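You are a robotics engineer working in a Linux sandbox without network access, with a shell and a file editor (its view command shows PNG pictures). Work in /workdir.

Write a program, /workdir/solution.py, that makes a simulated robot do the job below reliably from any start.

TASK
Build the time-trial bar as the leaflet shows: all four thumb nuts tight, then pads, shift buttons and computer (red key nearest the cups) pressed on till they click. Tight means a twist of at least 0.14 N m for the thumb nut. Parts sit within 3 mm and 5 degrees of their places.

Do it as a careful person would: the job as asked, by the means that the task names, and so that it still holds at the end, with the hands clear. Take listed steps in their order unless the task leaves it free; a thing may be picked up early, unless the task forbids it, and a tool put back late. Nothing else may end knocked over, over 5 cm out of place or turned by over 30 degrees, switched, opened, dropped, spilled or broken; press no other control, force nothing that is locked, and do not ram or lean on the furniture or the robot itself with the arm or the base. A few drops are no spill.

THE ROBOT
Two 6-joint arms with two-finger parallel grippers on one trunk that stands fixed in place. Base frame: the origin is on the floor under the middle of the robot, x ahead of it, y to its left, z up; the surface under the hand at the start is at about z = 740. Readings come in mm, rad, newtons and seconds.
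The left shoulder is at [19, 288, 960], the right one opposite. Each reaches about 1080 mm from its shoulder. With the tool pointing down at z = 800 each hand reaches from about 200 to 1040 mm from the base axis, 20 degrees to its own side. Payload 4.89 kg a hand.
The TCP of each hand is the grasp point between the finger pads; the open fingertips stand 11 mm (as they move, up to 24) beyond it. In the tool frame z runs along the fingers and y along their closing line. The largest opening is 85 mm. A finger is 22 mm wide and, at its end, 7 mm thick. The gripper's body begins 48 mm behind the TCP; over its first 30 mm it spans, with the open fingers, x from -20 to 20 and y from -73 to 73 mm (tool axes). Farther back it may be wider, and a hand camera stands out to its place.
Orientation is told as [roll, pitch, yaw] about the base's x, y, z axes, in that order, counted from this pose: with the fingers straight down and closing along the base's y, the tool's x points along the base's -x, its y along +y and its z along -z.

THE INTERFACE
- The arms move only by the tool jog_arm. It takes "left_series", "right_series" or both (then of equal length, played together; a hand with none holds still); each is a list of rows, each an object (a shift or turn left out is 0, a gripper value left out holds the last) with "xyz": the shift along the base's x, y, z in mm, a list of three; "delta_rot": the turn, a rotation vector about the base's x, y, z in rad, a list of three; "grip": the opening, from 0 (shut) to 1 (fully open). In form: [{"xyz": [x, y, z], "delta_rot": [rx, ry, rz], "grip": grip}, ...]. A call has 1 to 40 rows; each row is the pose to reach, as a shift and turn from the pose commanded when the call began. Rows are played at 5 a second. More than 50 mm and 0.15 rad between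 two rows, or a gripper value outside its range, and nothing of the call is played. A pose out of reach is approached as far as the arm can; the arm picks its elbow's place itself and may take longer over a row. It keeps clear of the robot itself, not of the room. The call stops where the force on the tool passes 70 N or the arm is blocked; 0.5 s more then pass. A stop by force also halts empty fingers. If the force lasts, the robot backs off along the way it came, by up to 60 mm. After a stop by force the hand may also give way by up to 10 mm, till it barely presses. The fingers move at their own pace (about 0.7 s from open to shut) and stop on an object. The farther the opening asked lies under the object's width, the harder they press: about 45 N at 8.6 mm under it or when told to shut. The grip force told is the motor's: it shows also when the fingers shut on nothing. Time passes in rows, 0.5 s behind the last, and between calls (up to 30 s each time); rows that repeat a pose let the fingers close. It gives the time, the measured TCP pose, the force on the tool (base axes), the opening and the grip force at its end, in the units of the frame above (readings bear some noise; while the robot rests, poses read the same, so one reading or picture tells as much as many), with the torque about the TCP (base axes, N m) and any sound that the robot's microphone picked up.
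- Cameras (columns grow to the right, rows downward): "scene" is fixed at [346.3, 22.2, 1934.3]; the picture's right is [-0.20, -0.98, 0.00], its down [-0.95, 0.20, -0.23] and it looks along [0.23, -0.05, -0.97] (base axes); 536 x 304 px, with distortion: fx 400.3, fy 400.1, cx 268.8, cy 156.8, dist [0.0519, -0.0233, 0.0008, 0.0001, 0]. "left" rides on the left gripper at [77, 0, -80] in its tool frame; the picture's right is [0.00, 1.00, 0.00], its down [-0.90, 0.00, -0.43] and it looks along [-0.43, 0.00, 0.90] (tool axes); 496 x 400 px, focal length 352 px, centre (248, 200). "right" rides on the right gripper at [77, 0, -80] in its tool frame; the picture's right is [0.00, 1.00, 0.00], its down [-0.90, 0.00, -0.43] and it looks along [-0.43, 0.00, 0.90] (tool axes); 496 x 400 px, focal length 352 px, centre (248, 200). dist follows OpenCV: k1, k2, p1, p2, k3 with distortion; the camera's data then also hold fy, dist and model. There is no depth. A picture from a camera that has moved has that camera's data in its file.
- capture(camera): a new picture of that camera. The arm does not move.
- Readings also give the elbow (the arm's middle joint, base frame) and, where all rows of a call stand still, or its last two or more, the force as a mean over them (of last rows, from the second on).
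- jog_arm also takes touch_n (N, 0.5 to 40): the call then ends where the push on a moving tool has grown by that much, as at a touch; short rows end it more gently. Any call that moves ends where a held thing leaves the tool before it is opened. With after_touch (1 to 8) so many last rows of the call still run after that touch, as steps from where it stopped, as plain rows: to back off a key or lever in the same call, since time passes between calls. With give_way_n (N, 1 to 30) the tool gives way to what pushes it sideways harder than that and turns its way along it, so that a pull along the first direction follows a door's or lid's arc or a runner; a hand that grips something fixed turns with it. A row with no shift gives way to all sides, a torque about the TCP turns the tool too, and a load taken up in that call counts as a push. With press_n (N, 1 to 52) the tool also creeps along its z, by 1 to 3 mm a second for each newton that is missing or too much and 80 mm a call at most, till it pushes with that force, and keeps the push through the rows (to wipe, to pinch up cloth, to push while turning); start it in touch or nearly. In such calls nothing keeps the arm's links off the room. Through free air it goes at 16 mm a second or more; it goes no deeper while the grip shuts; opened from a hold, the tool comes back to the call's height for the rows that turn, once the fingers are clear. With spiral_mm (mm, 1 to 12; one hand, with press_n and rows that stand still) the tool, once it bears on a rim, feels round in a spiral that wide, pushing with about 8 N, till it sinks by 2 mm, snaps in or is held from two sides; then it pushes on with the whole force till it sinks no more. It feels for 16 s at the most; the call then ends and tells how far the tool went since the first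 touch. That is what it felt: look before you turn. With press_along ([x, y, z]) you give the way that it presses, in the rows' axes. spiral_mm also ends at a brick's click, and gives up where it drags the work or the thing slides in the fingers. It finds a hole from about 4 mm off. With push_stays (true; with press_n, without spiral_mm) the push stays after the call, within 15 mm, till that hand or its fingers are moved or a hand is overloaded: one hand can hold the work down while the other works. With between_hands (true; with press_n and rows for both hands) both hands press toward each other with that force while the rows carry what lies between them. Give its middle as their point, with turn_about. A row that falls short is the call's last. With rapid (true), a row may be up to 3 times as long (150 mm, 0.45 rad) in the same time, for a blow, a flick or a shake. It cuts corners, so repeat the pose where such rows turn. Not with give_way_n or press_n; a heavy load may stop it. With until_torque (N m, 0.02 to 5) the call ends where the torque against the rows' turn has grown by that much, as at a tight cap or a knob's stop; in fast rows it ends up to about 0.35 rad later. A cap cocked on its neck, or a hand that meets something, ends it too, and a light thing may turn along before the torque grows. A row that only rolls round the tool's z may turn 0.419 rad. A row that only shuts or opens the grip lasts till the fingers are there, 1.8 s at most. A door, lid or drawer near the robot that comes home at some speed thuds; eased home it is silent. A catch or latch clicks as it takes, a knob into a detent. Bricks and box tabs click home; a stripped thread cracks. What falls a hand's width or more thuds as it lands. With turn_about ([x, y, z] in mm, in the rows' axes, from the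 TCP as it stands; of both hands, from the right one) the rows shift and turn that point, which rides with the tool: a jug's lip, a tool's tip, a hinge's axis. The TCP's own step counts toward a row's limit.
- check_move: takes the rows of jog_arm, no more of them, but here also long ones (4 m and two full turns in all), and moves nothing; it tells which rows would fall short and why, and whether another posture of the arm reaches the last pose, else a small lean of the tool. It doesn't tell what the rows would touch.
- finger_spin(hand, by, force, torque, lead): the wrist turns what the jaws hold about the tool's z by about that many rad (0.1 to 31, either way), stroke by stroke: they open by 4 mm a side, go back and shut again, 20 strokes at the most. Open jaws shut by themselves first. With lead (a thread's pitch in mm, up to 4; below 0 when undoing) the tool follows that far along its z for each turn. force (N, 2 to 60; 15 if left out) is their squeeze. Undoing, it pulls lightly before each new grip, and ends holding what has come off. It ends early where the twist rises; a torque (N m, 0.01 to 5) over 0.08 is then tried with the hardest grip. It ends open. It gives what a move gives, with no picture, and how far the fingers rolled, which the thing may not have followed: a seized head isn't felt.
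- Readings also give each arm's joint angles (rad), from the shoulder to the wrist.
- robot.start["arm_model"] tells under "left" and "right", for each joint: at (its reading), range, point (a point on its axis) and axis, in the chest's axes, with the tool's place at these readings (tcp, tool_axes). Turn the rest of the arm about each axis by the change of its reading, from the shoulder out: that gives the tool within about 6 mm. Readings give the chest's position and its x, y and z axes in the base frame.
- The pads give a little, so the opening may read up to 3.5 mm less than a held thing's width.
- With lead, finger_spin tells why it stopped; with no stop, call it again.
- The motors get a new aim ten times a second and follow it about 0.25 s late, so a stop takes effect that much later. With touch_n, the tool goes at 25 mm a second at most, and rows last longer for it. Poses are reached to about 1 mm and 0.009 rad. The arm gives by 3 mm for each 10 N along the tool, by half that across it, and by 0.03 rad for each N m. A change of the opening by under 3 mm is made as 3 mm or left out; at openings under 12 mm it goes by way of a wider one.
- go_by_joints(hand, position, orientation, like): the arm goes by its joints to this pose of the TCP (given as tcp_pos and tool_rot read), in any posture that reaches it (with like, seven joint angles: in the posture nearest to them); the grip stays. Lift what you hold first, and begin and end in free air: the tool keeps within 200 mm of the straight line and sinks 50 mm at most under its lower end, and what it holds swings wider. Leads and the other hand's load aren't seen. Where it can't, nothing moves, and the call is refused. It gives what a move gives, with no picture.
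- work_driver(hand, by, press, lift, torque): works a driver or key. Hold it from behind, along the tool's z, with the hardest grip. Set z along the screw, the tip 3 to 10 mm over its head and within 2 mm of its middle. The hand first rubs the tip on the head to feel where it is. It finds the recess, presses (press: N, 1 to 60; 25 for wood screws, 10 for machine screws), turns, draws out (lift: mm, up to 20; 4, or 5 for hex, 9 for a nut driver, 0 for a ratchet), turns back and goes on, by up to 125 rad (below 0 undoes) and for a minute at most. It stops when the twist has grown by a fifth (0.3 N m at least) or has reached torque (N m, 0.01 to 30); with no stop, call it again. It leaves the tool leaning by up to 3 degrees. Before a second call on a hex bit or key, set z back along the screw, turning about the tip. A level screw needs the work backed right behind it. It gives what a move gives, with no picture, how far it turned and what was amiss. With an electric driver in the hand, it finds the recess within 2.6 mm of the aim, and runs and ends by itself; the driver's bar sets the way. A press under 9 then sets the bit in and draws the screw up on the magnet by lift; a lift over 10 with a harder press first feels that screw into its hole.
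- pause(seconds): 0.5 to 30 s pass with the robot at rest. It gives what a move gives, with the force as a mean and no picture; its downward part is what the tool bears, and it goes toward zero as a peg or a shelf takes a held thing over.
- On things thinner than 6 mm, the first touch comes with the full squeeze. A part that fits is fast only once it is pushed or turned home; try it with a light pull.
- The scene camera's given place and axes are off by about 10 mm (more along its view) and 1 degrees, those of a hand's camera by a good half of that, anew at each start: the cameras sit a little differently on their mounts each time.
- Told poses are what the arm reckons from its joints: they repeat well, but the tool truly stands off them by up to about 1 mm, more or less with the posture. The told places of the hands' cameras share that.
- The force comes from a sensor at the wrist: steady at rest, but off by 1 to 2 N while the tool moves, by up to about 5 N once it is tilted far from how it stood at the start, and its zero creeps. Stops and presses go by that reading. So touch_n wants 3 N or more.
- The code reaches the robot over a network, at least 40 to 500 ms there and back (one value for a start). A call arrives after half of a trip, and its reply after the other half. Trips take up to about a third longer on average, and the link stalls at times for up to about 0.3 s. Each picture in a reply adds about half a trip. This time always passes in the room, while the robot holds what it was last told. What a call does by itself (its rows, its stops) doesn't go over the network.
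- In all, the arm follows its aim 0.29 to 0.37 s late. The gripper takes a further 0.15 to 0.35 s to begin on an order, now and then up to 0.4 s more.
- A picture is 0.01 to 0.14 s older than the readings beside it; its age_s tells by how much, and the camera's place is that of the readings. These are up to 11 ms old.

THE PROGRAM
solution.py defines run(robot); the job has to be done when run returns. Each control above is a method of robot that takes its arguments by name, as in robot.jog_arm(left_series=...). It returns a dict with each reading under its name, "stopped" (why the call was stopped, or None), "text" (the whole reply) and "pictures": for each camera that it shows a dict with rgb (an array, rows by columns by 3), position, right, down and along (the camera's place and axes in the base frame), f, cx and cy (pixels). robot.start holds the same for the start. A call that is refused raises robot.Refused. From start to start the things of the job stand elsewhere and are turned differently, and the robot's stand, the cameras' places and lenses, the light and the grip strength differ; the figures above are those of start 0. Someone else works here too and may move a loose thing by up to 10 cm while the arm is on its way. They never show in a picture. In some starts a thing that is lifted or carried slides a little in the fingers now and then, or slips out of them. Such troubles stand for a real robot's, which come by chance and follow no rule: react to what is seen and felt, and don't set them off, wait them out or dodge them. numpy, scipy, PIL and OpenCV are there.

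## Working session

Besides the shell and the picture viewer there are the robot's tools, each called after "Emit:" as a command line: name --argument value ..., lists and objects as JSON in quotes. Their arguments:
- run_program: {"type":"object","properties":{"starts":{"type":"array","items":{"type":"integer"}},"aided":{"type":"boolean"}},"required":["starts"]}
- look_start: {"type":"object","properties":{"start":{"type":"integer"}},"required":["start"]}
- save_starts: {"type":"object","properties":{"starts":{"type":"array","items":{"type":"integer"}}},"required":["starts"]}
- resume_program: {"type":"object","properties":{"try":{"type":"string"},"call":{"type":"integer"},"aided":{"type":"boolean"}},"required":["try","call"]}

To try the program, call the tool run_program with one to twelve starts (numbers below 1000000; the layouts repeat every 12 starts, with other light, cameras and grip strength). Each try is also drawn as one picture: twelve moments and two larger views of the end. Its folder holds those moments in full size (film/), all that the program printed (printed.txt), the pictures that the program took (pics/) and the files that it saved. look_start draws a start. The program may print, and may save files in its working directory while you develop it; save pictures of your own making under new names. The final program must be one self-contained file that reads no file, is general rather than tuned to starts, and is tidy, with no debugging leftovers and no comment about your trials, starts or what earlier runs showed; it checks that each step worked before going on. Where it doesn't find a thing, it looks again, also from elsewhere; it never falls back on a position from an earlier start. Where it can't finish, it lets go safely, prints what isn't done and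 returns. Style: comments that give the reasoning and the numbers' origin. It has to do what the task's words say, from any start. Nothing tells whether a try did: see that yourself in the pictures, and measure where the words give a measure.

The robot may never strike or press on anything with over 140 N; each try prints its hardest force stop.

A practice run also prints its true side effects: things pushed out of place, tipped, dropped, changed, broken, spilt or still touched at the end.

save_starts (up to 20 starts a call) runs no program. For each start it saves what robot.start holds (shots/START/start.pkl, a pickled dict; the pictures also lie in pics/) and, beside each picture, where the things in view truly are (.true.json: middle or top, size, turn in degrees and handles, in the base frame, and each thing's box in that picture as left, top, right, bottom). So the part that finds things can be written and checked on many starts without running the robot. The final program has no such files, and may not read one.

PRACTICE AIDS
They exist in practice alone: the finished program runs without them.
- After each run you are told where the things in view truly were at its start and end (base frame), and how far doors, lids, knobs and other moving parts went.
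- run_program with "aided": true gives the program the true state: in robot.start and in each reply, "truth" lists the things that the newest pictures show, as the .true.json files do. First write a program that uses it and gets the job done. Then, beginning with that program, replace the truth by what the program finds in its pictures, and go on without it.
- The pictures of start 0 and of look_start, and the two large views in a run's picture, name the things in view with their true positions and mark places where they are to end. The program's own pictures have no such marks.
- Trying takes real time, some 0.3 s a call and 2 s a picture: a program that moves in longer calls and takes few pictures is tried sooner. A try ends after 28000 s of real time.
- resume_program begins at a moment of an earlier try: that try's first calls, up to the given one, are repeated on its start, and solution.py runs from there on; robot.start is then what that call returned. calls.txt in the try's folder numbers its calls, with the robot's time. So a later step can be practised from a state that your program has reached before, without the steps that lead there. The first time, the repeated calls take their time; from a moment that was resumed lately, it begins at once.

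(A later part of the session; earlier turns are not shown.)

```bash
cd /workdir; cat src/f_plan.py
```

```text
# ---------------------------------------------------------------------------------------------
# Planning: where the hand, what it holds and the arm's links keep clear of everything
# ---------------------------------------------------------------------------------------------

LINK_RADIUS = 70.0      # the wrist's housings stand out about that far from the joints
NEAR, WIDE = 4.0, 15.0  # room to keep in slow straight moves, and in fast ones
OVERHEAD = TABLE_Z + 240        # with the TCP at this height the hand clears all that is built
TALLEST = 88.0          # of the loose parts
LEVERS = np.array([700, 700, 500, 260, 260, 100])   # about how many mm the hand moves for a rad of each joint


@functools.cache
def hand_skin(gap):
    solids = finger_solids(gap)
    return np.r_[Body(solids[:2] + solids[3:5]).skin(4), Body(solids[2::3]).skin(7), Body(BODY_SOLIDS).skin(11)]


class Load:
    """Points on the hand at one opening and on the part that it holds, in the tool frame."""

    def __init__(self, gap, kind=None, held=None):
        self.gap, self.holds = gap, kind is not None
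        self.points = hand_skin(round(gap))
        # The hand's body is modelled more coarsely than the fingers, so it gets more room.
        self.slack = 4 * ramp(-self.points[:, 2], 10, 100)
        if kind:
            self.points = np.r_[self.points, apply(held, kind.skin)]
            self.slack = np.r_[self.slack, np.zeros(len(kind.skin))]

    def over_table(self, tool):
        return (apply(tool, self.points)[:, 2] - self.slack).min() - TABLE_Z


class Obstacles:
    """Bodies with their poses."""

    def __init__(self, things):
        self.things = things
        bounds = np.array([apply(where, body.bounds) for body, where in things]).reshape(-1, 8, 3)
        self.low, self.high = bounds.min(1), bounds.max(1)

    def distance(self, points, up_to, slack=0.0):
        """The least distance from the points to the things, less each point's slack; up_to at most."""
        slack = np.broadcast_to(slack, len(points))
        least, reach, columns = up_to, up_to + slack.max(), points.T.copy()
        close = np.all((self.low < columns.max(1) + reach) & (self.high > columns.min(1) - reach), axis=1)
        for k in np.flatnonzero(close):
            near, (body, where) = within(columns, self.low[k] - reach, self.high[k] + reach), self.things[k]
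            if len(near):
                least = min(least, (body.distance(apply(inv(where), points[near]), reach) - slack[near]).min())
        return least


def swing(a, b, turn):
    """Rows from a to b that go round the vertical by this angle, which may be the long way."""
    back = flat(0, 0, 0, -turn) @ b
    n = int(max(gap_between(a, b)[0] / (0.8 * ROW_MM), (abs(turn) + gap_between(a, back)[1]) / ROW_RAD)) + 1
    return [pose(blend(a, b, s)[:3, 3], (flat(0, 0, 0, s * turn) @ blend(a, back, s))[:3, :3])
            for s in np.arange(1, n + 1) / n]


class Space(Obstacles):
    """The room that one arm has among some things."""

    def __init__(self, arm, things):
        super().__init__(things)
        self.arm = arm

    def plus(self, shape, where):
        return Space(self.arm, self.things + [(shape, where)])

    def room(self, tools, load):
        points = np.vstack([apply(tool, load.points) for tool in tools])
        return self.distance(points, WIDE + 1, np.tile(load.slack, len(tools)))

    def slack(self, joints):
        """How far the links keep clear, in mm, or the joints within their limits, in 0.01 rad."""
        elbow, wrist, knuckle = self.arm.forward(joints)[1][2:5]
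        links = np.r_[np.linspace(elbow, wrist, 7), [knuckle]]
        return min(links[:, 2].min() - TABLE_Z - LINK_RADIUS, self.distance(links, WIDE, LINK_RADIUS),
                   100 * ((self.arm.limits - joints[:, None]) * (-1, 1)).min())

    def ease(self, tool, load):
        return min(self.room([tool], load), load.over_table(tool))

    def posture(self, tools, near=None):
        """The joint angles at the last of these poses, or None if the arm can't pass through them all."""
        for tool in tools:
            near = self.arm.solve(tool, near)
            if near is None or self.slack(near) < 0:
                return None
        return near

    def clear(self, start, end, load, need):
        """Whether the load keeps this much room on the straight way between two poses."""
        way = steps(start, end, 9, 0.05)
        return all(self.distance(apply(tool, load.points), need + 1, load.slack) >= need for tool in way)

    def rise(self, tool, load, height):
        """The pose at this height that the hand can rise to, or None.

        At the edge of its reach the arm has to straighten the fingers or draw in as it rises.
        """
        if height <= tool[2, 3]:
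            return tool
        top = at_height(tool, height)
        inward = 0.5 * (height - tool[2, 3]) * unit((self.arm.pivots[0] - tool[:3, 3]) * [1, 1, 0])
        for end in (top, upright(top), shifted(top, inward)):
            way = steps(tool, end, 80, 0.3)
            if self.posture([tool, *way]) is not None:
                need = min(NEAR, self.room([tool], load) - 0.5)
                return end if self.clear(tool, end, load, need) and min(map(load.over_table, way)) > 0 else None
        return None

    def way_out(self, tool, load, moves):
        """The first of these moves (each a list of shifts) after which the hand can rise freely.

        Returns its waypoints, or None. Where the hand starts tight, it only must not get tighter.
        """
        need = min(NEAR, self.room([tool], load) - 0.5)
        for shifts in moves:
            path = [tool] + [shifted(tool, by) for by in np.cumsum(shifts, axis=0)]
            if (all(self.clear(a, b, load, need) for a, b in zip(path, path[1:])) and self.room(path[-1:], load) > NEAR
                    and self.posture(path) is not None and self.rise(path[-1], load, OVERHEAD) is not None):
                return path[1:]
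        return None

    def route(self, goal, load):
        """Rows from the arm's pose to the goal, or None. If it can, it goes up, across and down."""
        arm, start = self.arm, self.arm.aim
        there = self.posture([goal])
        if there is None or self.ease(goal, load) < NEAR / 2:
            return None
        if close(start, goal, 12, 0.1):
            return [goal]
        # The wrist can't roll all the way round, so the joints tell which way to turn.
        by_joints = ((there - arm.joints) * arm.axes[:, 2])[[0, 5]].sum()
        # A loose part may have been moved unseen, so long ways rather go over the top of them all.
        floors = (TALLEST + WIDE, WIDE) if norm((goal - start)[:2, 3]) > 50 else (WIDE,)
        heights = [min(start[2, 3], goal[2, 3]), *np.arange(OVERHEAD - 180, OVERHEAD + 270, 30)]
        for floor, height in itertools.product(floors, heights):
            if min(load.over_table(at_height(end, max(height, end[2, 3]))) for end in (start, goal)) < floor:
                continue
            a, b = (self.rise(end, load, height) for end in (start, goal))
            if a is None or b is None:
                continue
            across = swing(a, b, by_joints + wrap(yaw_of(b) - yaw_of(a) - by_joints))
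            if (min(map(load.over_table, [a, *across])) > WIDE and self.room([a, *across], load) > WIDE
                    and self.posture(across[::-3][::-1], arm.joints) is not None):
                # The arm lags by 0.3 s and would cut the corners, so they are held for a moment.
                up = steps(start, a, ROW_MM, ROW_RAD) + [a] if a is not start else []
                down = [b, b] + steps(b, goal, ROW_MM, ROW_RAD) if b is not goal else []
                return up + across + down
        here = arm.solve(start, arm.joints)
        corners = self.detour(arm.joints if here is None else here, there, load)
        note("  detour", corners and len(corners))
        return corners and arm.rows_through([arm.forward(joints)[0] for a, b in zip(corners, corners[1:])
                                             for joints in [a, *between(a, b, 30), b]], 20)

    def detour(self, start, goal, load):
        """The postures at the corners of a free way, from two random trees that grow together; or None."""
        def margins(joints):
            tool = self.arm.forward(joints)[0]
            # The links' radius holds some room already. The last margin is WIDE where the fingers lean by 45 degrees.
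            return np.array([self.room([tool], load), load.over_table(tool), self.slack(joints) + WIDE / 2,
                             WIDE - 100 * (tool[2, 2] + 0.7)])

        def free(joints):
            # From an end that is tight, the way only has to widen slowly.
            need = np.min([least + 0.04 * norm(LEVERS * (joints - end)) for end, least in ends], axis=0)
            return np.all(margins(joints) >= np.minimum(need, WIDE))

        def grow(tree, aim):
            branch = tree[norm(LEVERS * (np.array([each[-1] for each in tree]) - aim)).argmin()]
            reached = list(itertools.takewhile(free, between(branch[-1], aim)))
            if reached:
                tree.append(branch + reached[-1:])
            return bool(reached)

        ends = [(end, margins(end) - 0.5) for end in (start, goal)]
        trees, random = ([[start]], [[goal]]), self.arm.random
        for turn in range(1500):
            own, other = trees[turn % 2], trees[1 - turn % 2]
            aim = own[random.integers(len(own))][-1] + random.normal(size=6) * random.choice((10, 40, 120)) / LEVERS
            if grow(own, aim) and grow(other, own[-1][-1]) and np.allclose(own[-1][-1], other[-1][-1]):
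                way, corners = trees[0][-1] + trees[1][-1][-2::-1], [start]
                while len(way) > 1:
                    way = next((way[k:] for k in range(len(way) - 1, 1, -1) if all(map(free, between(way[0], way[k])))), way[1:])
                    corners.append(way[0])
                return corners
        return None


def between(a, b, mm=10):
    """Postures from just after a to b, about so far apart at the hand."""
    return np.linspace(a, b, int(norm(LEVERS * (b - a)) / mm) + 2)[1:]


def upright(tool):
    """The pose with the fingers turned straight down by the shortest way."""
    lean = np.arccos(np.clip(-tool[2, 2], -1, 1)) * unit(np.cross(tool[:3, 2], (0, 0, -1)))
    return pose(tool[:3, 3], Rotation.from_rotvec(lean).as_matrix() @ tool[:3, :3])


def backwards(tool):
    """Moves that draw the hand back along its fingers."""
    return [[-length * tool[:3, 2]] for length in (70, 110, 160, 40, 25)]


def lifts(tool):
    """Moves that take a part off the table: up, back, or just off the table and out sideways."""
    sideways = [[(0, 0, 5), (length * np.cos(a), length * np.sin(a), 0), (0, 0, 30)]
                for length in (15, 30, 50, 80, 120) for a in np.radians(range(0, 360, 30))]
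    return [[(0, 0, 35)], *backwards(tool), *sideways]


def grasps(kind, where):
    """Tool poses that pinch a part which lies so, each with its hold and its pitch about the closing line."""
    for hold in kind.holds:
        centre, axis = apply(where, hold.centre), where[:3, :3] @ hold.axis
        if abs(axis[2]) > 0.4:
            continue
        for y, pitch in itertools.product((axis, -axis), np.radians((0, 12, -12, 24, -24, 36, -36, 48, -48, 58, -58))):
            z = Rotation.from_rotvec(pitch * y).apply(unit(y[2] * y - [0, 0, 1]))
            x = np.cross(y, z)
            # A leaning finger is lowest at one corner; the pinch moves there, 7 of its 11 mm off the middle.
            tip = centre + hold.bite * z + 7 * np.clip(x[2] / 0.6, -1, 1) * x
            tip[2] = max(tip[2], TABLE_Z + 1.5 + 11 * abs(x[2]) + 16 * abs(y[2]))
            yield pose(tip - tip_reach(hold.width) * z, np.c_[x, y, z]), hold, abs(pitch)


def viewpoints(target, distance):
    """Tool poses from which the camera has the target this far ahead, just under the fingertips."""
    in_tool = apply(CAMERA_MOUNT, distance * unit((0, 0.1, 1)))
    for pitch, yaw in itertools.product(np.radians((0, -20, 25)), np.radians(range(0, 360, 45))):
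        axes = Rotation.from_euler("yz", (-pitch, yaw)).as_matrix() @ DOWN
        yield pose(target - axes @ in_tool, axes)
```

```bash
cd /workdir; cat src/g_scene.py src/h_look.py
```

```text
# ---------------------------------------------------------------------------------------------
# The scene: what is known of the room and of where each part is
# ---------------------------------------------------------------------------------------------

REACH_LOW, REACH_HIGH = (180.0, -950.0), (1280.0, 950.0)    # nothing beyond can meet a hand


def overlaps(shape, where, things):
    return Obstacles(things).distance(apply(where, shape.inside), 1.0) < 0


class Part:
    def __init__(self, kind):
        self.kind = kind
        self.pose = None        # where it lies loose; None while it is held, mounted or missing
        self.seat = None        # its place on the stand, once it is mounted
        self.last = None        # where it was last known to be, till it has been looked for there
        self.fell = False       # whether it has been dropped, so that it may lie on any side
        self.held = False

    @property
    def middle(self):
        return apply(self.pose, self.kind.shape.bounds.mean(0))

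    def lose(self, near):
        self.pose, self.held, self.last = None, False, np.r_[near[:2], TABLE_Z]


class Scene:
    def __init__(self, arms):
        self.arms = arms
        self.parts = [Part(kind) for kind in KINDS for _ in kind.seats]
        self.leaflets, self.walls, self.clutter = [], [], []
        self.parked = {}        # each arm's body at its resting place
        self.decoys = []        # kinds and places at which a close look showed something else
        self.low, self.high = np.array(REACH_LOW), np.array(REACH_HIGH)     # the table's corners

    def loose(self, kind=None):
        return [p for p in self.parts if p.pose is not None and kind in (None, p.kind)]

    def missing(self, kind=None):
        return [p for p in self.parts if p.pose is None and p.seat is None and not p.held and kind in (None, p.kind)]

    def built(self, arm, but=None):
        if arm.stand is None:
            return []
        return [(STAND, arm.stand)] + [(p.kind.shape, arm.stand @ p.seat) for p in self.parts if p.seat is not None and p is not but]

    def shapes(self, arm, but=None):
        """All things of known shape, which may hide others in a picture."""
        return self.built(arm, but) + self.leaflets + [(p.kind.shape, p.pose) for p in self.loose() if p is not but]

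    def fixed(self, arm):
        return self.clutter + self.walls + [body for other, body in self.parked.items() if other is not arm]

    def space(self, arm, but=None):
        return Space(arm, self.shapes(arm, but) + self.fixed(arm))

    def space_with(self, arm, filled):
        """The space as it would be with these seats filled and no loose parts about."""
        built = [(kind.shape, arm.stand @ seat) for kind, seat in filled]
        return Space(arm, [(STAND, arm.stand)] + built + self.leaflets + self.fixed(arm))

    def space_ahead(self, arm, part):
        """The space as it will be when it is this part's turn."""
        step = KINDS.index(part.kind)
        built = self.space_with(arm, [(kind, seat) for kind in KINDS[:step + 1] for seat in kind.seats])
        return Space(arm, built.things + [(p.kind.shape, p.pose) for p in self.loose() if p is not part])

    def find_stand(self, views):
        table = TableMap(views, [], (300, -400), (1000, 400))
        found = table.search(*pattern(STAND, "black"), np.radians(np.arange(-45, 46, 3)), 1)
        return found[0][1] if found and found[0][0] > 0.2 else None

    def find_leaflets(self, views):
        arm = self.arms[0]
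        known = self.built(arm)
        table = TableMap(views, known, (arm.stand[0, 3] + 100, -1200), (REACH_HIGH[0], 1200))
        found = []
        for side in (1, -1):
            for score, guess in table.search(*leaflet_corner(side), np.radians(np.arange(-15, 16, 1.5)), 2):
                belief, where = examine(LEAFLET, "white", guess, views, known, reaches=(12, 8, 4, 2))
                found.append((score * belief, where))
        self.leaflets = []
        for merit, where in sorted(found, key=lambda entry: -entry[0]):
            if merit > 0.11 and not overlaps(LEAFLET, where, self.shapes(arm)):
                self.leaflets.append((LEAFLET, where))

    def find_edges(self, views):
        """The table's edges. A wall is assumed on each but the front one, standing out 100 mm past that."""
        arm = self.arms[0]
        table = TableMap(views, self.shapes(arm), REACH_LOW, REACH_HIGH)
        self.walls = []
        for axis, corner, sign in ((0, self.low, -1), (0, self.high, 1), (1, self.low, -1), (1, self.high, 1)):
            span = (self.low[0], self.high[0]) if axis else arm.stand[1, 3] + np.array([-600, 600])
            edge = table.long_line(axis, span, arm.stand[axis, 3] + sign * np.array([280, 1500]))
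            if edge is not None:
                corner[axis] = edge
                if (axis, sign) != (0, -1):
                    extent = [(self.low[0] - 100, 2000), (-2000, 2000), (0, 2500)]
                    extent[axis] = (edge, edge + sign * 1000)
                    self.walls.append((Body([box(*extent)]), np.eye(4)))

    def find_clutter(self, views):
        table = TableMap(views, self.shapes(self.arms[0]), self.low, self.high)
        self.clutter = [(Body([solid]), np.eye(4)) for solid in table.clutter(self.low + 25, self.high - 25)]

    def find_parts(self, views, least, low=REACH_LOW, high=REACH_HIGH, only=None):
        """Looks for the missing parts, or for only one, between two corners. Returns the finds with their merits."""
        arm = views[-1].arm
        known = self.shapes(arm)
        table = TableMap(views, known, np.maximum(low, self.low - 30), np.minimum(high, self.high + 30))
        wanted, guesses, found = [only] if only else self.missing(), [], {}
        for kind in KINDS:
            parts = [part for part in wanted if part.kind is kind]
            for rest in [np.eye(4)] * bool(parts) + kind.tumbles * any(part.fell for part in parts):
                # Steps of yaw that move the far end by 5 mm.
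                symmetry = kind.symmetry if abs(rest[2, 2]) > 0.9 else 1
                yaws = np.arange(0, 2 * np.pi / symmetry, min(0.13, 5 / kind.radius)) if symmetry < ROUND else [0]
                for score, guess in table.search(*pattern(kind.shape, kind.colour, rest), yaws, len(parts) + 5):
                    belief, where = examine(kind.shape, kind.colour, guess @ rest, views, known)
                    if belief > 0.5 and not any(k is kind and norm(at - where[:3, 3]) < 10 for k, at in self.decoys):
                        guesses.append((score * belief, kind, where))
        for merit, kind, where in sorted(guesses, key=lambda entry: -entry[0]):
            parts = [part for part in wanted if part.kind is kind and part.pose is None]
            if merit > least and parts and not overlaps(kind.shape, where, self.shapes(arm)):
                part = min(parts, key=lambda p: np.inf if p.last is None else norm(p.last - where[:3, 3]))
                part.pose, found[part] = where, merit
                note("  found", kind.name, merit, where)
        return found


# ---------------------------------------------------------------------------------------------
# Looking round
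# ---------------------------------------------------------------------------------------------

SURVEY_Z = 1080.0       # over everything on the table, and low enough to make out a thumb nut
# x, y to the arm's own side, yaw towards that side in degrees. Till the walls are known, the
# forearm has to stay within the shoulder's width, which it does up to y = 280.
INNER_LOOKS = [(380, 200, 0), (430, 260, 90), (760, 260, 90), (640, 150, 0), (760, 260, -90), (740, 120, -160),
               (480, 270, -90)]
OUTER_LOOKS = [(740, 0), (600, 90), (420, 0)]
# Places in the stand's frame and yaws: turning the hand tells the camera's offset from the stand's.
STAND_LOOKS = [((-60, 0, 320), 0), ((50, 0, 220), 90), ((50, 0, 220), 0), ((50, 0, 220), -90)]
SURE = 0.4              # the merit above which a find needs no second look


def tool_down(at, yaw=0.0):
    return flat(*at, np.radians(yaw)) @ pose(turn=DOWN)


class Lookout:
    """Moves the arms about, one at a time, and keeps the scene up to date."""

    def __init__(self, robot):
        self.arms = [Arm(robot, "left"), Arm(robot, "right")]
        self.scene = Scene(self.arms)
        self.busy = None        # the arm that is away from its resting place

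    def go(self, arm, goal, load=None, room=2 * NEAR):
        """Takes the hand, open or as the load has it, to a pose with this much room. Returns False if it can't."""
        if self.busy not in (None, arm):
            self.park(self.busy)
        space, load = self.scene.space(arm), load or Load(FULL_GAP)
        if space.ease(goal, load) < room:
            return False
        # The fingers move at an end of the way that has room for it.
        when = "never" if load.holds or abs(load.gap - arm.gap) < 1.5 else "first" if space.ease(arm.aim, load) > WIDE else "last"
        rows = space.route(goal, Load(arm.gap) if when == "last" else load)
        if rows is None:
            return False
        self.busy = arm
        if when == "first":
            arm.grip(load.gap)
        arm.travel(rows)
        if when == "last":
            arm.grip(load.gap)
        return True

    def park(self, arm):
        for x, y in grid((300, 420), (450, 380, 280) if self.scene.walls else (280,)):
            if self.go(arm, tool_down((x, arm.side * y, 1200)), Load(arm.gap)):
                self.scene.parked[arm], self.busy = arm.body(), None
                return
        raise Trouble(f"the {arm.name} arm finds no way to its resting place")

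    def arms_for(self, place):
        """Both arms, the one on that side of the stand first."""
        return self.arms[::1 if place[1] > self.arms[0].stand[1, 3] else -1]

    def look_from(self, arm, tool):
        """The view from this pose in a list, which is empty if the hand doesn't get there."""
        try:
            return [arm.look()] if self.go(arm, tool) else []
        except Trouble as trouble:
            print(f"Leaving out a view: {trouble}.")
            return []

    def inner_views(self, lower=0):
        return [view for arm in self.arms for x, y, yaw in INNER_LOOKS
                for view in self.look_from(arm, tool_down((x, arm.side * y, SURVEY_Z - lower), arm.side * yaw))]

    def outer_views(self):
        views = []
        for arm in self.arms[::-1]:
            # The forearm stands out by 200 mm. With no wall seen on its side, the hand goes no
            # farther than the inner views have shown the table to be open.
            edge = (self.scene.high if arm.side > 0 else -self.scene.low)[1]
            for x, yaw in OUTER_LOOKS:
                views += self.look_from(arm, tool_down((x, arm.side * min(edge - 205, 560), SURVEY_Z), arm.side * yaw))
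        return views

    def survey(self):
        scene = self.scene
        for arm in self.arms:
            self.park(arm)
        views = self.inner_views()
        stand = scene.find_stand(views)
        if stand is None:
            views += self.inner_views(lower=50)
            stand = scene.find_stand(views)
        if stand is None:
            raise Trouble("the stand is not to be seen")
        for arm in self.arms:
            arm.stand = stand
        for arm in self.arms[::-1]:
            for at, yaw in STAND_LOOKS:
                views += self.look_from(arm, tool_down(apply(stand, at), yaw))
            arm.stand, matches = fit(STAND, stand, [view for view in views if view.arm is arm],
                                     freedom=(30, 30, 1, 0.002, 0.002, 0.3),
                                     reaches=(20, 14, 10, 6, 4, 3, 2, 1.5, 1.5), calibrate=True)
            note("stand", arm.name, arm.stand, arm.camera_error, support(matches))
            if support(matches) < 0.5:
                raise Trouble(f"the {arm.name} camera can't be matched to the stand")
        scene.find_leaflets(views)
        scene.find_edges(views)
        views += self.outer_views()
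        scene.find_leaflets(views)
        note("room", scene.low - stand[:2, 3], scene.high - stand[:2, 3], len(scene.leaflets))
        # Parts that are found no longer confuse the search for those that they hide.
        scene.find_parts(views, SURE)
        for _ in range(3):
            doubtful = scene.find_parts(views, 0.15) if scene.missing() else {}
            scene.find_clutter(views)
            if all([self.confirm(part, views) for part in doubtful]):
                break

    def look_at(self, arms, shape, where, but, distance, unlike=(), first=None):
        """A new view of a shape, from where most of it shows and from another side than before."""
        target = apply(where, shape.bounds.mean(0))
        for arm in arms:
            others = self.scene.shapes(arm, but)

            def worth(tool):
                repeats = sum(gap_between(tool, view.tool)[1] < 1.2 for view in unlike)
                return (min(Sight(arm, tool, FULL_GAP).share(shape, where, others), 0.7) - 0.3 * repeats
                        + 0.25 * (tool is first) - 0.03 * gap_between(arm.aim if first is None else first, tool)[1])
            tools = [*viewpoints(target, distance), *viewpoints(target, distance + 70)]
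            for tool in sorted(tools if first is None else [first] + tools, key=worth, reverse=True):
                if self.go(arm, tool):
                    return [arm.look()]
        return []

    def confirm(self, part, views):
        """Takes a close look at a doubtful find, and drops it if it is something else."""
        close = []
        for _ in range(2):
            close += self.look_at(self.arms_for(part.middle), part.kind.shape, part.pose, part, 210, close)
            if close:
                belief, where = examine(part.kind.shape, part.kind.colour, part.pose, close, self.scene.shapes(close[-1].arm, part))
                note("  confirm", part.kind.name, belief, where)
                if belief > 0.55:
                    part.pose = where
                    break
        else:
            self.scene.decoys.append((part.kind, part.pose[:3, 3]))
            part.pose = None
        views += close
        return part.pose is not None

    def inspect(self, arm, part, first=None):
        """Looks at a part just before it is taken. Returns whether it still lies where it was known."""
        scene, kind, before, middle = self.scene, part.kind, part.pose, part.middle
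        arms, views = self.arms[::arm.side], []
        for _ in range(2):
            views += self.look_at(arms, kind.shape, before, part, 220, views, None if views else first)
            if not views:
                raise Trouble(f"there is no way to look at the {kind.name}")
            belief, where = examine(kind.shape, kind.colour, before, views, scene.shapes(arm, part))
            note("  inspect", kind.name, belief, inv(before) @ where)
            keep(views[-1], [(kind.shape, where)], "inspect")
            if belief < 0.85:
                # Someone may have moved it by up to 100 mm, and half its outline may still match.
                part.lose(middle)
                scene.find_parts(views, 0.2, middle[:2] - 130 - kind.radius, middle[:2] + 130 + kind.radius, part)
                if part.pose is not None:
                    rival = examine(kind.shape, kind.colour, part.pose, views, scene.shapes(arm, part))
                    if rival[0] > max(belief + 0.08, 0.6):
                        belief, where = rival
                        note("  MOVED", kind.name, belief, inv(before) @ where)
            if belief > (0.7 if len(views) == 1 else 0.5):
                part.pose = where
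                return norm(part.middle - middle) < 8 and abs(tilt_of(where) - tilt_of(before)) < 0.1
            part.pose = before
        part.lose(middle)
        return False

    def hunt(self, part):
        """Looks for a missing part: round where it was last, then all over the table."""
        scene, views = self.scene, []

        def find(*corners):
            if views:
                for found, merit in scene.find_parts(views, 0.15, *corners).items():
                    if merit > SURE or self.confirm(found, views):
                        # Till now it may have been kept clear of as something unknown.
                        scene.clutter = [each for each in scene.clutter if not overlaps(found.kind.shape, found.pose, [each])]
            return part.pose is not None

        if part.last is not None:
            for _ in range(2):
                for _ in range(2):
                    views += self.look_at(self.arms_for(part.last), part.kind.shape, pose(part.last), None, 340, views)
                if find(part.last[:2] - 300, part.last[:2] + 300):
                    return
            part.last = None
        views += self.inner_views() + self.outer_views()
        if find():
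            return
        # What lies under the bar shows only from low down.
        stand = self.arms[0].stand
        for y in (-110, 110):
            place, low = apply(stand, (0, y, 0)), []
            for _ in range(3):
                low += self.look_at(self.arms_for(place), part.kind.shape, pose(place), None, 240, low)
            views += low
        if not find(stand[:2, 3] - 300, stand[:2, 3] + 300):
            # What was taken for something else gets another chance in the next search.
            scene.decoys = []
```

```bash
cd /workdir; sed -n 1,290p src/i_build.py
```

```text
# ---------------------------------------------------------------------------------------------
# Building
# ---------------------------------------------------------------------------------------------

TOUCH = 6.0             # N; the force reading wanders by 2 N while the tool moves
TIGHT = 0.22            # N m; half as much again as the 0.14 asked, for the sensor's error
PITCH = 1.0             # mm; the M6 thread
RUN_DOWN = 25.0         # rad; a nut has 5.5 mm or 35 rad to go, so one that stops sooner than this is jammed
BACK_OFF = 65.0         # mm that the hand draws back from a part that it has let go
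EASY_REACH = 820.0      # up to this x a hand can turn and lean every way
ATTEMPTS = 15           # for one seat, with the fetching out of other parts that comes first


@dataclasses.dataclass
class Grasp:
    arm: Arm
    hold: Hold
    held: np.ndarray        # the part's pose in the tool frame
    opening: float
    way_in: list            # waypoints from the grasp outwards, for the empty hand
    way_out: list           # the same for the hand with the part
    room: float


def release_gap(hold):
    """Openings under 12 mm are made by way of a wider one, which may not have room."""
    return max(hold.width + 6, 14)


def plan_grasp(space, kind, where, tool, hold, least=2.0):
    """The grasp with the tool at this pose, or None if hand or part would not keep clear."""
    held, with_part = inv(tool) @ where, space.plus(kind.shape, where)
    for opening in (hold.width + 14, release_gap(hold) + 1):
        hand = Load(opening)
        room = min(with_part.room([tool], hand) + 0.5, space.room([tool], hand), space.room([tool], Load(hold.width)))
        if room > least and hand.over_table(tool) > least - 1.5 and space.posture([tool]) is not None:
            way_in = with_part.way_out(tool, hand, backwards(tool))
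            way_out = way_in and space.way_out(tool, Load(hold.width, kind, held), lifts(tool))
            if way_out:
                return Grasp(space.arm, hold, held, opening, way_in, way_out, room)
    return None


def best_grasp(spaces, kind, where, sequel=None, seating=False):
    """The plainest grasp, or None. sequel(arm, hold, held) gives the cost of what follows; None rules it out."""
    options = [(3 * (rank + space.arm.balks_near(tool)) + 4 * pitch + 0.3 * abs(wrap(yaw_of(tool) - np.pi)) + (not hold.seats),
                space, tool, hold)
               for rank, space in enumerate(spaces) for tool, hold, pitch in grasps(kind, where)
               if not seating or hold.seats and pitch <= kind.lean]
    best, least = None, np.inf
    for cost, space, tool, hold in sorted(options, key=lambda option: option[0]):
        if cost >= least:
            break
        grasp = plan_grasp(space, kind, where, tool, hold)
        if grasp and not sequel:
            return grasp
        further = sequel(space.arm, hold, grasp.held) if grasp else None
        if further is not None:
            cost += further + 0.4 * max(0, 8 - grasp.room) + 0.5 * (len(grasp.way_out) > 1)
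            if cost < least:
                best, least = grasp, cost
    return best


def plan_drag(spaces, kind, where):
    """How the shut fingertips, set on its top, can slide a part to where there is room to pinch it.

    Returns the arm, its poses outside and just over the part, the shift and the way out; or None.
    """
    column = apply(where, kind.shape.bounds.mean(0)) + np.outer(np.arange(100, -100, -0.5), (0, 0, 1))
    top = column[np.argmax(kind.shape.distance(apply(inv(where), column), 1.0) < 0)]
    hand, points, tools = Load(0), apply(where, kind.skin), []
    for pitch, yaw in np.radians(grid((0, 20, -20, 35, -35, 45, -45, 52, -52, 60), range(0, 360, 10))):
        axes = Rotation.from_euler("yz", (-pitch, yaw)).as_matrix() @ DOWN
        tool = pose(top - axes @ (11 * np.sign(pitch), 0, tip_reach(0)), axes)
        if spaces[0].room([tool], hand) > 3 and hand.over_table(tool) > 2:
            tools += [(space, tool) for space in spaces if space.posture([tool]) is not None]
    tools.sort(key=lambda option: option[0].arm.balks_near(option[1]))
    need = min(2.0, spaces[0].distance(points, 3) - 0.5)
    # The shortest way, and rather towards the robot.
    for length, angle in itertools.product((25, 45, 70, 110), np.radians(sorted(range(-150, 181, 30), key=abs))):
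        by = -length * np.array([np.cos(angle), np.sin(angle), 0])
        if not tools or any(spaces[0].distance(points + s * by, 3) < need for s in np.linspace(0, 1, 12)):
            continue
        # The part may lag behind the fingers, so two thirds of the way have to do as well.
        if not all(best_grasp(spaces, kind, shifted(where, s * by)) for s in (0.67, 1)):
            continue
        for space, tool in tools:
            over = shifted(tool, (0, 0, 3))
            way_in = (space.clear(tool, shifted(tool, by), hand, 3) and space.plus(kind.shape, where).room([over], hand) > 1
                      and space.way_out(over, hand, backwards(tool)))
            way_out = way_in and space.way_out(shifted(over, by), hand, [[(0, 0, 25)], *backwards(tool)])
            if way_out:
                return space.arm, way_in[-1], over, by, (way_out[-1] - shifted(over, by))[:3, 3]
    return None


class Builder(Lookout):
    def __init__(self, robot):
        super().__init__(robot)
        self.carried = None     # the part in the hand and its grasp
        self.taken = None       # that part's pose in the tool frame as it was picked up

    # ---- Choosing ----

    def seat_turn(self, arm, kind, seat, hold, held):
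        """The turn of the seat at which the hand fits best, with its cost; None if there is none."""
        space = self.scene.space_with(arm, [(k, s) for k in KINDS[:KINDS.index(kind) + 1] for s in k.seats if s is not seat])
        options = []
        for turned in kind.alike(seat):
            tool = arm.stand @ turned @ inv(held)
            # With the camera on the robot's side the studs and the holes show best.
            options.append((abs(wrap(yaw_of(tool) - np.pi)), turned, tool))
        for cost, turned, tool in sorted(options, key=lambda option: option[0]):
            over = shifted(tool, (0, 0, kind.hover - seat[2, 3]))
            # The fingers fit between pad and cup with 1 mm to spare, so no room is asked for.
            if (space.posture([over, tool, tool @ pose((0, 0, -BACK_OFF))]) is not None
                    and space.room([tool], Load(release_gap(hold))) > -1):
                return cost, turned
        return None

    def seating_grasp(self, kind, seat, spaces, where):
        def sequel(arm, hold, held):
            turn = self.seat_turn(arm, kind, seat, hold, held)
            return 2 * turn[0] if turn else None
        return best_grasp(spaces, kind, where, sequel, seating=True) if tilt_of(where) < 0.1 else None

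    def spaces(self, part):
        return [self.scene.space(arm, part) for arm in self.arms_for(part.middle)]

    def shut_in(self, part, also=()):
        """Whether the bar, as built and with these seats filled too, leaves no way to pinch the part."""
        filled = [(p.kind, p.seat) for p in self.scene.parts if p.seat is not None] + list(also)
        return best_grasp([self.scene.space_with(arm, filled) for arm in self.arms_for(part.middle)], part.kind, part.pose) is None

    def spots(self, part, near):
        """Some upright poses on free table from which the part will be easy to take, the nearest first."""
        scene, kind, arm = self.scene, part.kind, self.arms[0]
        space = scene.space(arm, part)
        low, high = scene.low + 60, np.minimum(scene.high - 60, (EASY_REACH, np.inf))
        places = grid(*(np.arange(a, b, 30) for a, b in zip(low, high)))
        # The ground round the bar is kept free, as the hand needs it.
        offset = abs(apply(inv(arm.stand), level(places, TABLE_Z))[:, :2] - (50, 0))
        places = places[np.any(offset > (170, 260), axis=1) & (offset[:, 1] < 450)]
        seat = next(s for s in kind.seats if not any(p.seat is s for p in scene.parts))
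        found, tried = [], 0
        for x, y in places[norm(places - near[:2]).argsort()]:
            for yaw in np.arange(0, 2 * np.pi / kind.symmetry, np.pi / 4):
                where = flat(x, y, TABLE_Z, yaw) @ pose((-kind.shape.bounds[:, 0].mean(), 0, 0))
                points = apply(where, kind.skin)
                if np.all(points[:, :2] > low - 20) and space.distance(points, 31) > 30:
                    tried += 1
                    spaces = [scene.space_ahead(each, part) for each in self.arms_for(where[:3, 3])]
                    if self.seating_grasp(kind, seat, spaces, where):
                        found.append(where)
            if len(found) >= ROUND / kind.symmetry + 2 or tried > 100:
                break
        return found

    def spot_for(self, arm, part, spots, hold, held):
        """The tool pose that sets the part down on the first spot where the hand fits, or None."""
        space, hand = self.scene.space(arm, part), Load(release_gap(hold) + 4)
        for spot in spots:
            tools = [where @ inv(held) for where in part.kind.alike(spot)]
            for tool in sorted(tools, key=lambda tool: gap_between(arm.aim, tool)[1]):
                # Fingers that have turned a fallen part over may touch down first; it then drops that little.
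                if (hand.over_table(tool) > (-7 if part.fell else 0) and tool[2, 2] < -0.45
                        and space.room([tool], hand) > 8 and space.posture([tool]) is not None
                        and space.way_out(tool, Load(hold.width, part.kind, held), [[(0, 0, 50)]])
                        and space.way_out(tool, hand, backwards(tool)[:1])):
                    return tool
        return None

    # ---- Taking and setting down ----

    def load(self):
        part, grasp = self.carried
        return Load(grasp.hold.width, part.kind, grasp.held)

    def check_hold(self):
        part, grasp = self.carried
        if not grasp.hold.fits(grasp.arm.gap):
            raise Trouble(f"the {part.kind.name} is not in the fingers as it should be")

    def reach_in(self, arm, outside, tool, opening):
        """Takes the hand to a pose in free air, then slowly on. Returns the force read in free air."""
        if not self.go(arm, outside, Load(opening), NEAR / 2):
            raise Trouble(f"there is no way for the {arm.name} hand")
        # The arm doesn't act on the last mm of a move, so it settles from a little way off.
        arm.travel([outside @ pose((3, 3, 0), (0, 0, 0.03))] + [outside] * 3)
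        free = arm.read("force")
        if arm.play(arm.rows_through([tool], 5), touch_n=TOUCH):
            arm.relax(free)
            if gap_between(tool, arm.tool)[0] > 2.5:
                arm.travel(arm.rows_through([outside], 8))
                # One of the parts round about may have been moved.
                for part in self.scene.loose():
                    if norm(part.middle - tool[:3, 3]) < 170 + part.kind.radius:
                        self.inspect(arm, part)
                raise Trouble(f"the {arm.name} hand met something on its way in")
        return free

    def take(self, part, grasp):
        """Picks the part up. Returns False, with nothing touched, if a close look calls for a new plan."""
        arm, kind = grasp.arm, part.kind
        arm.balks.append(part.pose @ inv(grasp.held))       # till the fingers have shut on the part
        if not self.inspect(arm, part, grasp.way_in[-1]):
            return False
        tool = part.pose @ inv(grasp.held)
        grasp = plan_grasp(self.scene.space(arm, part), kind, part.pose, tool, grasp.hold, least=1.2)
        if grasp is None:
            return False
        note("  take", kind.name, arm.name, grasp.hold, "tilt", np.degrees(np.pi - tilt_of(tool)), "room", grasp.room, len(grasp.way_out))
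        free = self.reach_in(arm, grasp.way_in[-1], tool, grasp.opening)
        arm.grip(0)
        note("  gripped", arm.gap, arm.read("grip_force"), arm.read("force") - free, inv(tool) @ arm.tool)
        if not grasp.hold.fits(arm.gap):
            arm.grip(grasp.opening)
            arm.travel(arm.rows_through(grasp.way_in, 8))
            raise Trouble(f"the fingers didn't shut on the {kind.name}")
        arm.balks.pop()
        # The fingers centre the part; along them it stays where it lay.
        offset = (inv(tool) @ arm.tool)[:3, 3] * [1, 0, 1]
        self.taken = grasp.held = shifted(grasp.held, -offset)
        self.carried, part.held = (part, grasp), True
        part.fell, part.pose = tilt_of(part.pose) > 0.1, None
        way = [shifted(waypoint, arm.aim[:3, 3] - tool[:3, 3]) for waypoint in grasp.way_out]
        arm.travel(arm.rows_through(way, 8))
        self.check_hold()
        return True

    def carry(self, goal):
        part, grasp = self.carried
        if not self.go(grasp.arm, goal, self.load(), NEAR / 2):
            raise Trouble(f"there is no way to carry the {part.kind.name}")
        self.check_hold()

    def measure_hold(self):
        """Looks how the part sits in the fingers, where it may have slid. Returns the view."""
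        part, grasp = self.carried
        view, kind = grasp.arm.look(), part.kind
        pinch = pose(apply(self.taken, grasp.hold.centre))

        def match(slide, freedom, about, reach):
            where, matches = fit(kind.shape, view.tool @ pinch @ slide @ inv(pinch) @ self.taken, [view],
                                 freedom=freedom, reaches=(reach, 0.6 * reach, 3, 2, 2), about=about)
            return support(matches), inv(view.tool) @ where

        # One picture hardly tells the distance of a small part, but the table has fixed its height.
        firm, grasp.held = match(np.eye(4), (1.5, 1.5, 0.15, 0.01, 0.01, 0.02), pose(grasp.hold.centre), 6)
        note("  held", firm, inv(self.taken) @ grasp.held)
        # Given more freedom, any shape matches a little better; only a clear gain tells of a slide.
        bar, best = firm + (0.15 if gap_between(self.taken, grasp.held)[0] < 2 else -0.05), 0.0
        if bar > 0.95:
            return view
        # The pads leave a part free only in their own plane.
        for x, z, pitch in grid((0, -8, 8), (0, 5, 10), (0, -0.15, 0.15, -0.35, 0.35)):
            belief, held = match(pose((x, 0, z), (0, pitch, 0)), (10, 1, 10, 0.01, 0.3, 0.015), inv(self.taken) @ pinch, 10)
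            if belief > max(best, bar):
                best, grasp.held = belief, held
            if best > 0.8:
                break
        if best:
            note("  SLID", best, inv(pinch) @ grasp.held @ inv(self.taken) @ pinch)
            keep(view, [(kind.shape, view.tool @ grasp.held)], "slid")
        if max(best, firm) < 0.5:
            grasp.held = self.taken
            raise Trouble(f"the {kind.name} can't be made out in the fingers")
        slide, self.taken = gap_between(self.taken, grasp.held)[0], grasp.held
        if kind.symmetry == ROUND and slide > 2:
            raise Trouble(f"the {kind.name} has slid in the fingers")
        return view

    def let_go(self, free):
        """Opens the fingers just enough and draws them back. Returns the part and its pose."""
        part, grasp = self.carried
        arm = grasp.arm
        arm.relax(free)
        where = arm.tool @ grasp.held
        arm.grip(max(arm.gap, release_gap(grasp.hold)))
        self.carried, part.held = None, False
        return part, where

    def draw_back(self, arm):
        arm.travel(arm.rows_through([arm.aim @ pose((0, 0, -25))], 8) + [arm.aim @ pose((0, 0, -BACK_OFF))])

    def set_down(self, spots):
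        part, grasp = self.carried
```

```bash
cd /workdir; sed -n 290,560p src/i_build.py
```

```text
        part, grasp = self.carried
        arm = grasp.arm
        tool = self.spot_for(arm, part, spots, grasp.hold, grasp.held)
        if tool is None:
            raise Trouble(f"there is no free spot for the {part.kind.name}")
        self.carry(shifted(tool, (0, 0, 50)))
        free = arm.read("force")
        arm.play([shifted(tool, (0, 0, z)) for z in (*range(45, 9, -5), *np.arange(8, -15, -1.5))], touch_n=4)
        self.check_hold()
        part, where = self.let_go(free)
        note("  set down", where)
        if part.fell:
            part.lose(where[:3, 3])
        else:
            part.pose = flat(*where[:2, 3], TABLE_Z, yaw_of(where))
        self.draw_back(arm)

    def set_aside(self, part):
        """Moves a part to where it is easy to take. Returns False if no hand can get at it."""
        spots = self.spots(part, part.middle)
        # What the hand can't stand upright in one go, it turns by a good half, to fall over the right way.
        half = part.kind.lying(Rotation.from_rotvec(0.55 * tilt_of(part.pose) * unit(np.cross(
            part.pose[2, :3], (0, 0, 1)) + (0, 1e-3, 0))).apply(-part.pose[2, :3]))
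        for places in [spots] + [[spot @ half for spot in spots]] * int(tilt_of(part.pose) > 0.1):
            grasp = best_grasp(self.spaces(part), part.kind, part.pose,
                               lambda arm, hold, held: None if self.spot_for(arm, part, places, hold, held) is None else 0)
            note("set aside", part.kind.name, part.pose, len(spots), grasp is not None)
            if grasp:
                if self.take(part, grasp):
                    self.set_down(places)
                return True
        return False

    def drag(self, part):
        """Slides a part out of a corner. Returns False if no fingertip can get at it."""
        plan = plan_drag(self.spaces(part), part.kind, part.pose)
        note("drag", part.kind.name, part.pose, plan and (plan[0].name, plan[2], plan[3]))
        if plan is None:
            return False
        (arm, outside, over, by, back), before = plan, part.pose
        arm.balks.append(over)      # if the part is still there next time, this way was no good
        if self.inspect(arm, part, outside):
            outside, over = (shifted(tool, (part.pose - before)[:3, 3]) for tool in (outside, over))
            free = self.reach_in(arm, outside, over, 0)
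            arm.play([shifted(over, (0, 0, -z)) for z in range(1, 8)], touch_n=4)
            arm.play([arm.aim] * 4 + arm.rows_through([shifted(arm.aim, by)], 3), press_n=8, press_along=[0, 0, -1])
            note("  dragged", inv(shifted(over, by)) @ arm.tool, arm.read("force") - free, arm.reading["stopped"])
            part.pose = shifted(part.pose, by)
            arm.travel(arm.rows_through([shifted(over, by), shifted(over, by + back)], 6))
        return True

    def work_free(self, part):
        """Does one thing towards making a part easy to take. Returns False if there is none."""
        if self.set_aside(part) or self.shut_in(part) and self.drag(part):
            return True
        skin = apply(part.pose, part.kind.skin)
        gaps = {other: Obstacles([(other.kind.shape, other.pose)]).distance(skin, 90)
                for other in self.scene.loose() if other is not part}
        return any(self.set_aside(other) for other in sorted(gaps, key=gaps.get) if gaps[other] < 90) or self.drag(part)

    # ---- Mounting ----

    def line_up(self, seat, turned):
        """Brings the part 3 mm over its entry, by pictures that show it together with the stand."""
        part, grasp = self.carried
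        arm, kind, stand = grasp.arm, part.kind, grasp.arm.stand
        over, planned = at_height(turned, kind.entry + 3), grasp.held
        for look in range(4):
            view = self.measure_hold()
            others = [(kind.shape, view.tool @ grasp.held)] + self.scene.built(arm)[1:]
            stand = fit(STAND, arm.stand, [view], others, freedom=(1, 1, 0.5, 0.002, 0.002, 0.003), reaches=(4, 2, 1.5))[0]
            off = inv(stand @ over) @ view.tool @ grasp.held
            note("  line up", off, "stand", inv(arm.stand @ over) @ stand @ over)
            keep(view, [(kind.shape, view.tool @ grasp.held), (STAND, stand)], "lineup")
            if not close(planned, grasp.held, 3, 0.06) and self.seat_turn(arm, kind, seat, grasp.hold, grasp.held) is None:
                raise Trouble(f"the {kind.name} has slid too far in the fingers")
            if look and norm(off[:2, 3]) < 0.4 and close(np.eye(4), off, 1.5, 0.02):
                break
            arm.exactly(stand @ over @ inv(grasp.held))
        return stand

    def height(self, stand):
        """How high the underside of the held part is on the stand."""
        grasp = self.carried[1]
        return (inv(stand) @ grasp.arm.tool @ grasp.held)[2, 3]

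    def lower(self, stand, seat):
        """Lowers the part till it bears, feeling for the way in if it catches. Returns whether it is in."""
        part, grasp = self.carried
        arm, kind = grasp.arm, part.kind
        start, height = arm.aim, self.height(stand)
        # Slowly where it may meet something, as a stop takes 0.3 s.
        levels = [*np.arange(height - 1.3, kind.entry - 3, -1.3), *np.arange(kind.entry - 3, seat[2, 3] + 3, -4)]
        levels += [*np.arange(min(seat[2, 3] + 3, levels[-1] - 1.3), seat[2, 3] - 5, -1.3)]
        arm.play([shifted(start, (0, 0, z - height)) for z in levels], touch_n=TOUCH)
        self.check_hold()
        note("  lowered", self.height(stand) - seat[2, 3], arm.read("force"), arm.heard)
        if self.height(stand) > seat[2, 3] + kind.proud or kind.fastening == "screw":
            arm.play([arm.aim] * 3, press_n=12, spiral_mm=3, press_along=[0, 0, -1])
            self.check_hold()
            note("  felt", self.height(stand) - seat[2, 3], arm.read("force"), arm.reading["stopped"], arm.heard)
        return self.height(stand) <= seat[2, 3] + kind.proud

    def spin(self, arm, way, torque):
        """Spins the nut between the fingers down (way 1) or up (-1). Returns why that ended, and how far it went."""
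        rolled = 0.0
        for _ in range(5):
            reading = arm.call("finger_spin", hand=arm.name, by=31 * way, lead=PITCH * way, torque=torque)
            rolled += abs(reading["fingers rolled"])
            note("  spin", rolled, arm.tool[2, 3] - TABLE_Z, reading["stopped"], arm.heard)
            if reading["stopped"]:
                break
        return reading["stopped"] or "", rolled

    def screw_tight(self, arm):
        """Returns whether the nut came tight at the end of its thread. If not, it is in the fingers again."""
        why, rolled = self.spin(arm, 1, TIGHT)
        if "twist" in why and rolled > RUN_DOWN:
            return True
        self.spin(arm, -1, 3 * TIGHT)
        arm.grip(0)
        self.check_hold()
        return False

    def press_till_click(self, arm):
        """Push fits take up to 45 N; no more is used than this one needs."""
        def clicked():
            return "click" in arm.heard or "snap" in arm.heard

        for force in range(12, 53, 8):
            if not clicked():
                arm.play([arm.aim] * 6, press_n=force, press_along=[0, 0, -1])
                note("  press", force, self.height(arm.stand), arm.read("force"), arm.heard)
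        return clicked()

    def fasten(self, free):
        part, grasp = self.carried
        if part.kind.fastening == "screw":
            grasp.arm.relax(free)
            return self.screw_tight(grasp.arm)
        return part.kind.fastening == "stack" or self.press_till_click(grasp.arm)

    def sits(self, arm, part):
        """Whether a part shows on its seat, from where the hand is or else from two other sides."""
        kind, where, views = part.kind, arm.stand @ part.seat, []
        for _ in range(3):
            views += self.look_at([arm], kind.shape, where, part, 200, views) if views else [arm.look()]
            belief, fitted = examine(kind.shape, kind.colour, where, views[-1:], self.scene.built(arm, part), (2, 2, 2, 0.02, 0.02, 0.03))
            note("  seated", belief, inv(where) @ fitted)
            keep(views[-1], [(kind.shape, fitted)], "seated")
            if belief > 0.25:
                return True
        return False

    def put_on(self, seat, turned):
        part, grasp = self.carried
        arm, kind = grasp.arm, part.kind
        self.carry(arm.stand @ at_height(turned, kind.hover) @ inv(grasp.held))
        for _ in range(3):
            stand = self.line_up(seat, turned)
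            free, arm.heard = arm.read("force"), ""
            if self.lower(stand, turned) and self.fasten(free):
                break
            arm.relax(free)
            arm.travel(arm.rows_through([shifted(arm.aim, (0, 0, kind.entry + 8 - self.height(stand)))], 5))
        else:
            raise Trouble(f"the {kind.name} doesn't go home on its seat")
        note("  let go", inv(stand @ turned) @ arm.tool @ grasp.held)
        self.let_go(free)
        self.draw_back(arm)
        part.seat = seat
        if not self.sits(arm, part):
            part.seat, part.fell = None, True
            part.lose(arm.tool[:3, 3])
            raise Trouble(f"the {kind.name} doesn't show on its seat")

    def lift_clear(self, arm):
        """Takes the hand straight out and up, as a part that it has let fall may lie anywhere close by."""
        space, load = self.scene.space(arm), self.load() if self.carried else Load(arm.gap)
        way = space.way_out(arm.aim, load, [[(0, 0, 0)]] + (lifts if self.carried else backwards)(arm.aim))
        top = way and space.rise(way[-1], load, OVERHEAD)
        if way and not close(arm.aim, top, 1, 0.01):
            arm.travel(arm.rows_through([*way, way[-1], top], 15))

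    def recover(self):
        """Gets the hand free and empty after something went wrong."""
        arm = self.busy
        if self.carried:
            part, grasp = self.carried
            arm.grip(0)
            part.fell |= not grasp.hold.fits(arm.gap)
            grasp.hold = grasp.hold._replace(width=arm.gap)
            if arm.gap < SHUT:
                note("  DROPPED", part.kind.name, inv(arm.stand) @ arm.tool)
                part.lose(arm.tool[:3, 3])
                self.carried = None
        if arm:
            self.lift_clear(arm)
        if self.carried:
            self.set_down(self.spots(self.carried[0], arm.tool[:3, 3]))

    def mount(self, kind, seat):
        """One try at filling a seat, or at what has to be done first. Returns whether it is filled."""
        scene = self.scene
        for part in scene.missing():
            if part.pose is None and (part.last is not None or part.kind is kind and not scene.loose(kind)):
                self.hunt(part)
        if not scene.loose(kind):
            raise Trouble(f"no {kind.name} is to be found")
        place = apply(self.arms[0].stand, seat[:3, 3] * [1, 5, 1])
        parts = sorted(scene.loose(kind), key=lambda part: norm(part.middle - place))
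        options = ((part, self.seating_grasp(kind, seat, self.spaces(part), part.pose)) for part in parts)
        part, grasp = next((option for option in options if option[1]), (parts[0], None))
        # What this step would shut in is fetched out while that can still be done.
        if any(self.shut_in(other, [(kind, seat)]) and self.work_free(other) for other in scene.loose() if other is not part):
            return False
        if grasp:
            turned = self.seat_turn(grasp.arm, kind, seat, grasp.hold, grasp.held)[1]
            if self.take(part, grasp):
                self.put_on(seat, turned)
        elif not any(self.work_free(each) for each in parts):
            # What is in the way may have been moved since it was seen.
            for part in parts:
                self.inspect(self.arms_for(part.middle)[0], part)
            raise Trouble(f"no hand can get at the {kind.name}")
        return part.seat is seat

    def fill(self, kind, seat):
        for _ in range(ATTEMPTS):
            try:
                self.recover()
                if self.mount(kind, seat):
                    return
            except Trouble as trouble:
                print(f"Trying again: {trouble}.")
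                note("  TROUBLE", trouble, self.busy and (self.busy.tool, self.busy.gap, self.busy.read("force")))
        raise Trouble(f"the {kind.name} could not be mounted")

    def build(self):
        self.survey()
        for kind in KINDS:
            for seat in kind.seats:
                if not any(part.seat is seat for part in self.scene.parts):
                    note("STEP", kind.name, seat[:3, 3])
                    checkpoint(self)
                    self.fill(kind, seat)

    def put_down_here(self):
        """The last resort for a part in the hand: straight down till it bears."""
        if self.carried:
            free = self.busy.read("force")
            self.busy.play(self.busy.rows_through([at_height(self.busy.aim, TABLE_Z)], 4), touch_n=4)
            self.let_go(free)
            self.draw_back(self.busy)

    def withdraw(self):
        if self.busy:
            self.park(self.busy)


def run(robot):
    builder = Builder(robot)
    for stage in (builder.build, builder.recover, builder.put_down_here, builder.withdraw):
        try:
            stage()
        except Trouble as trouble:
            print(f"Given up: {trouble}.")
    left = [part.kind.name for part in builder.scene.parts if part.seat is None]
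    print(f"Not mounted: {', '.join(left)}." if left else "The bar is built.")
```

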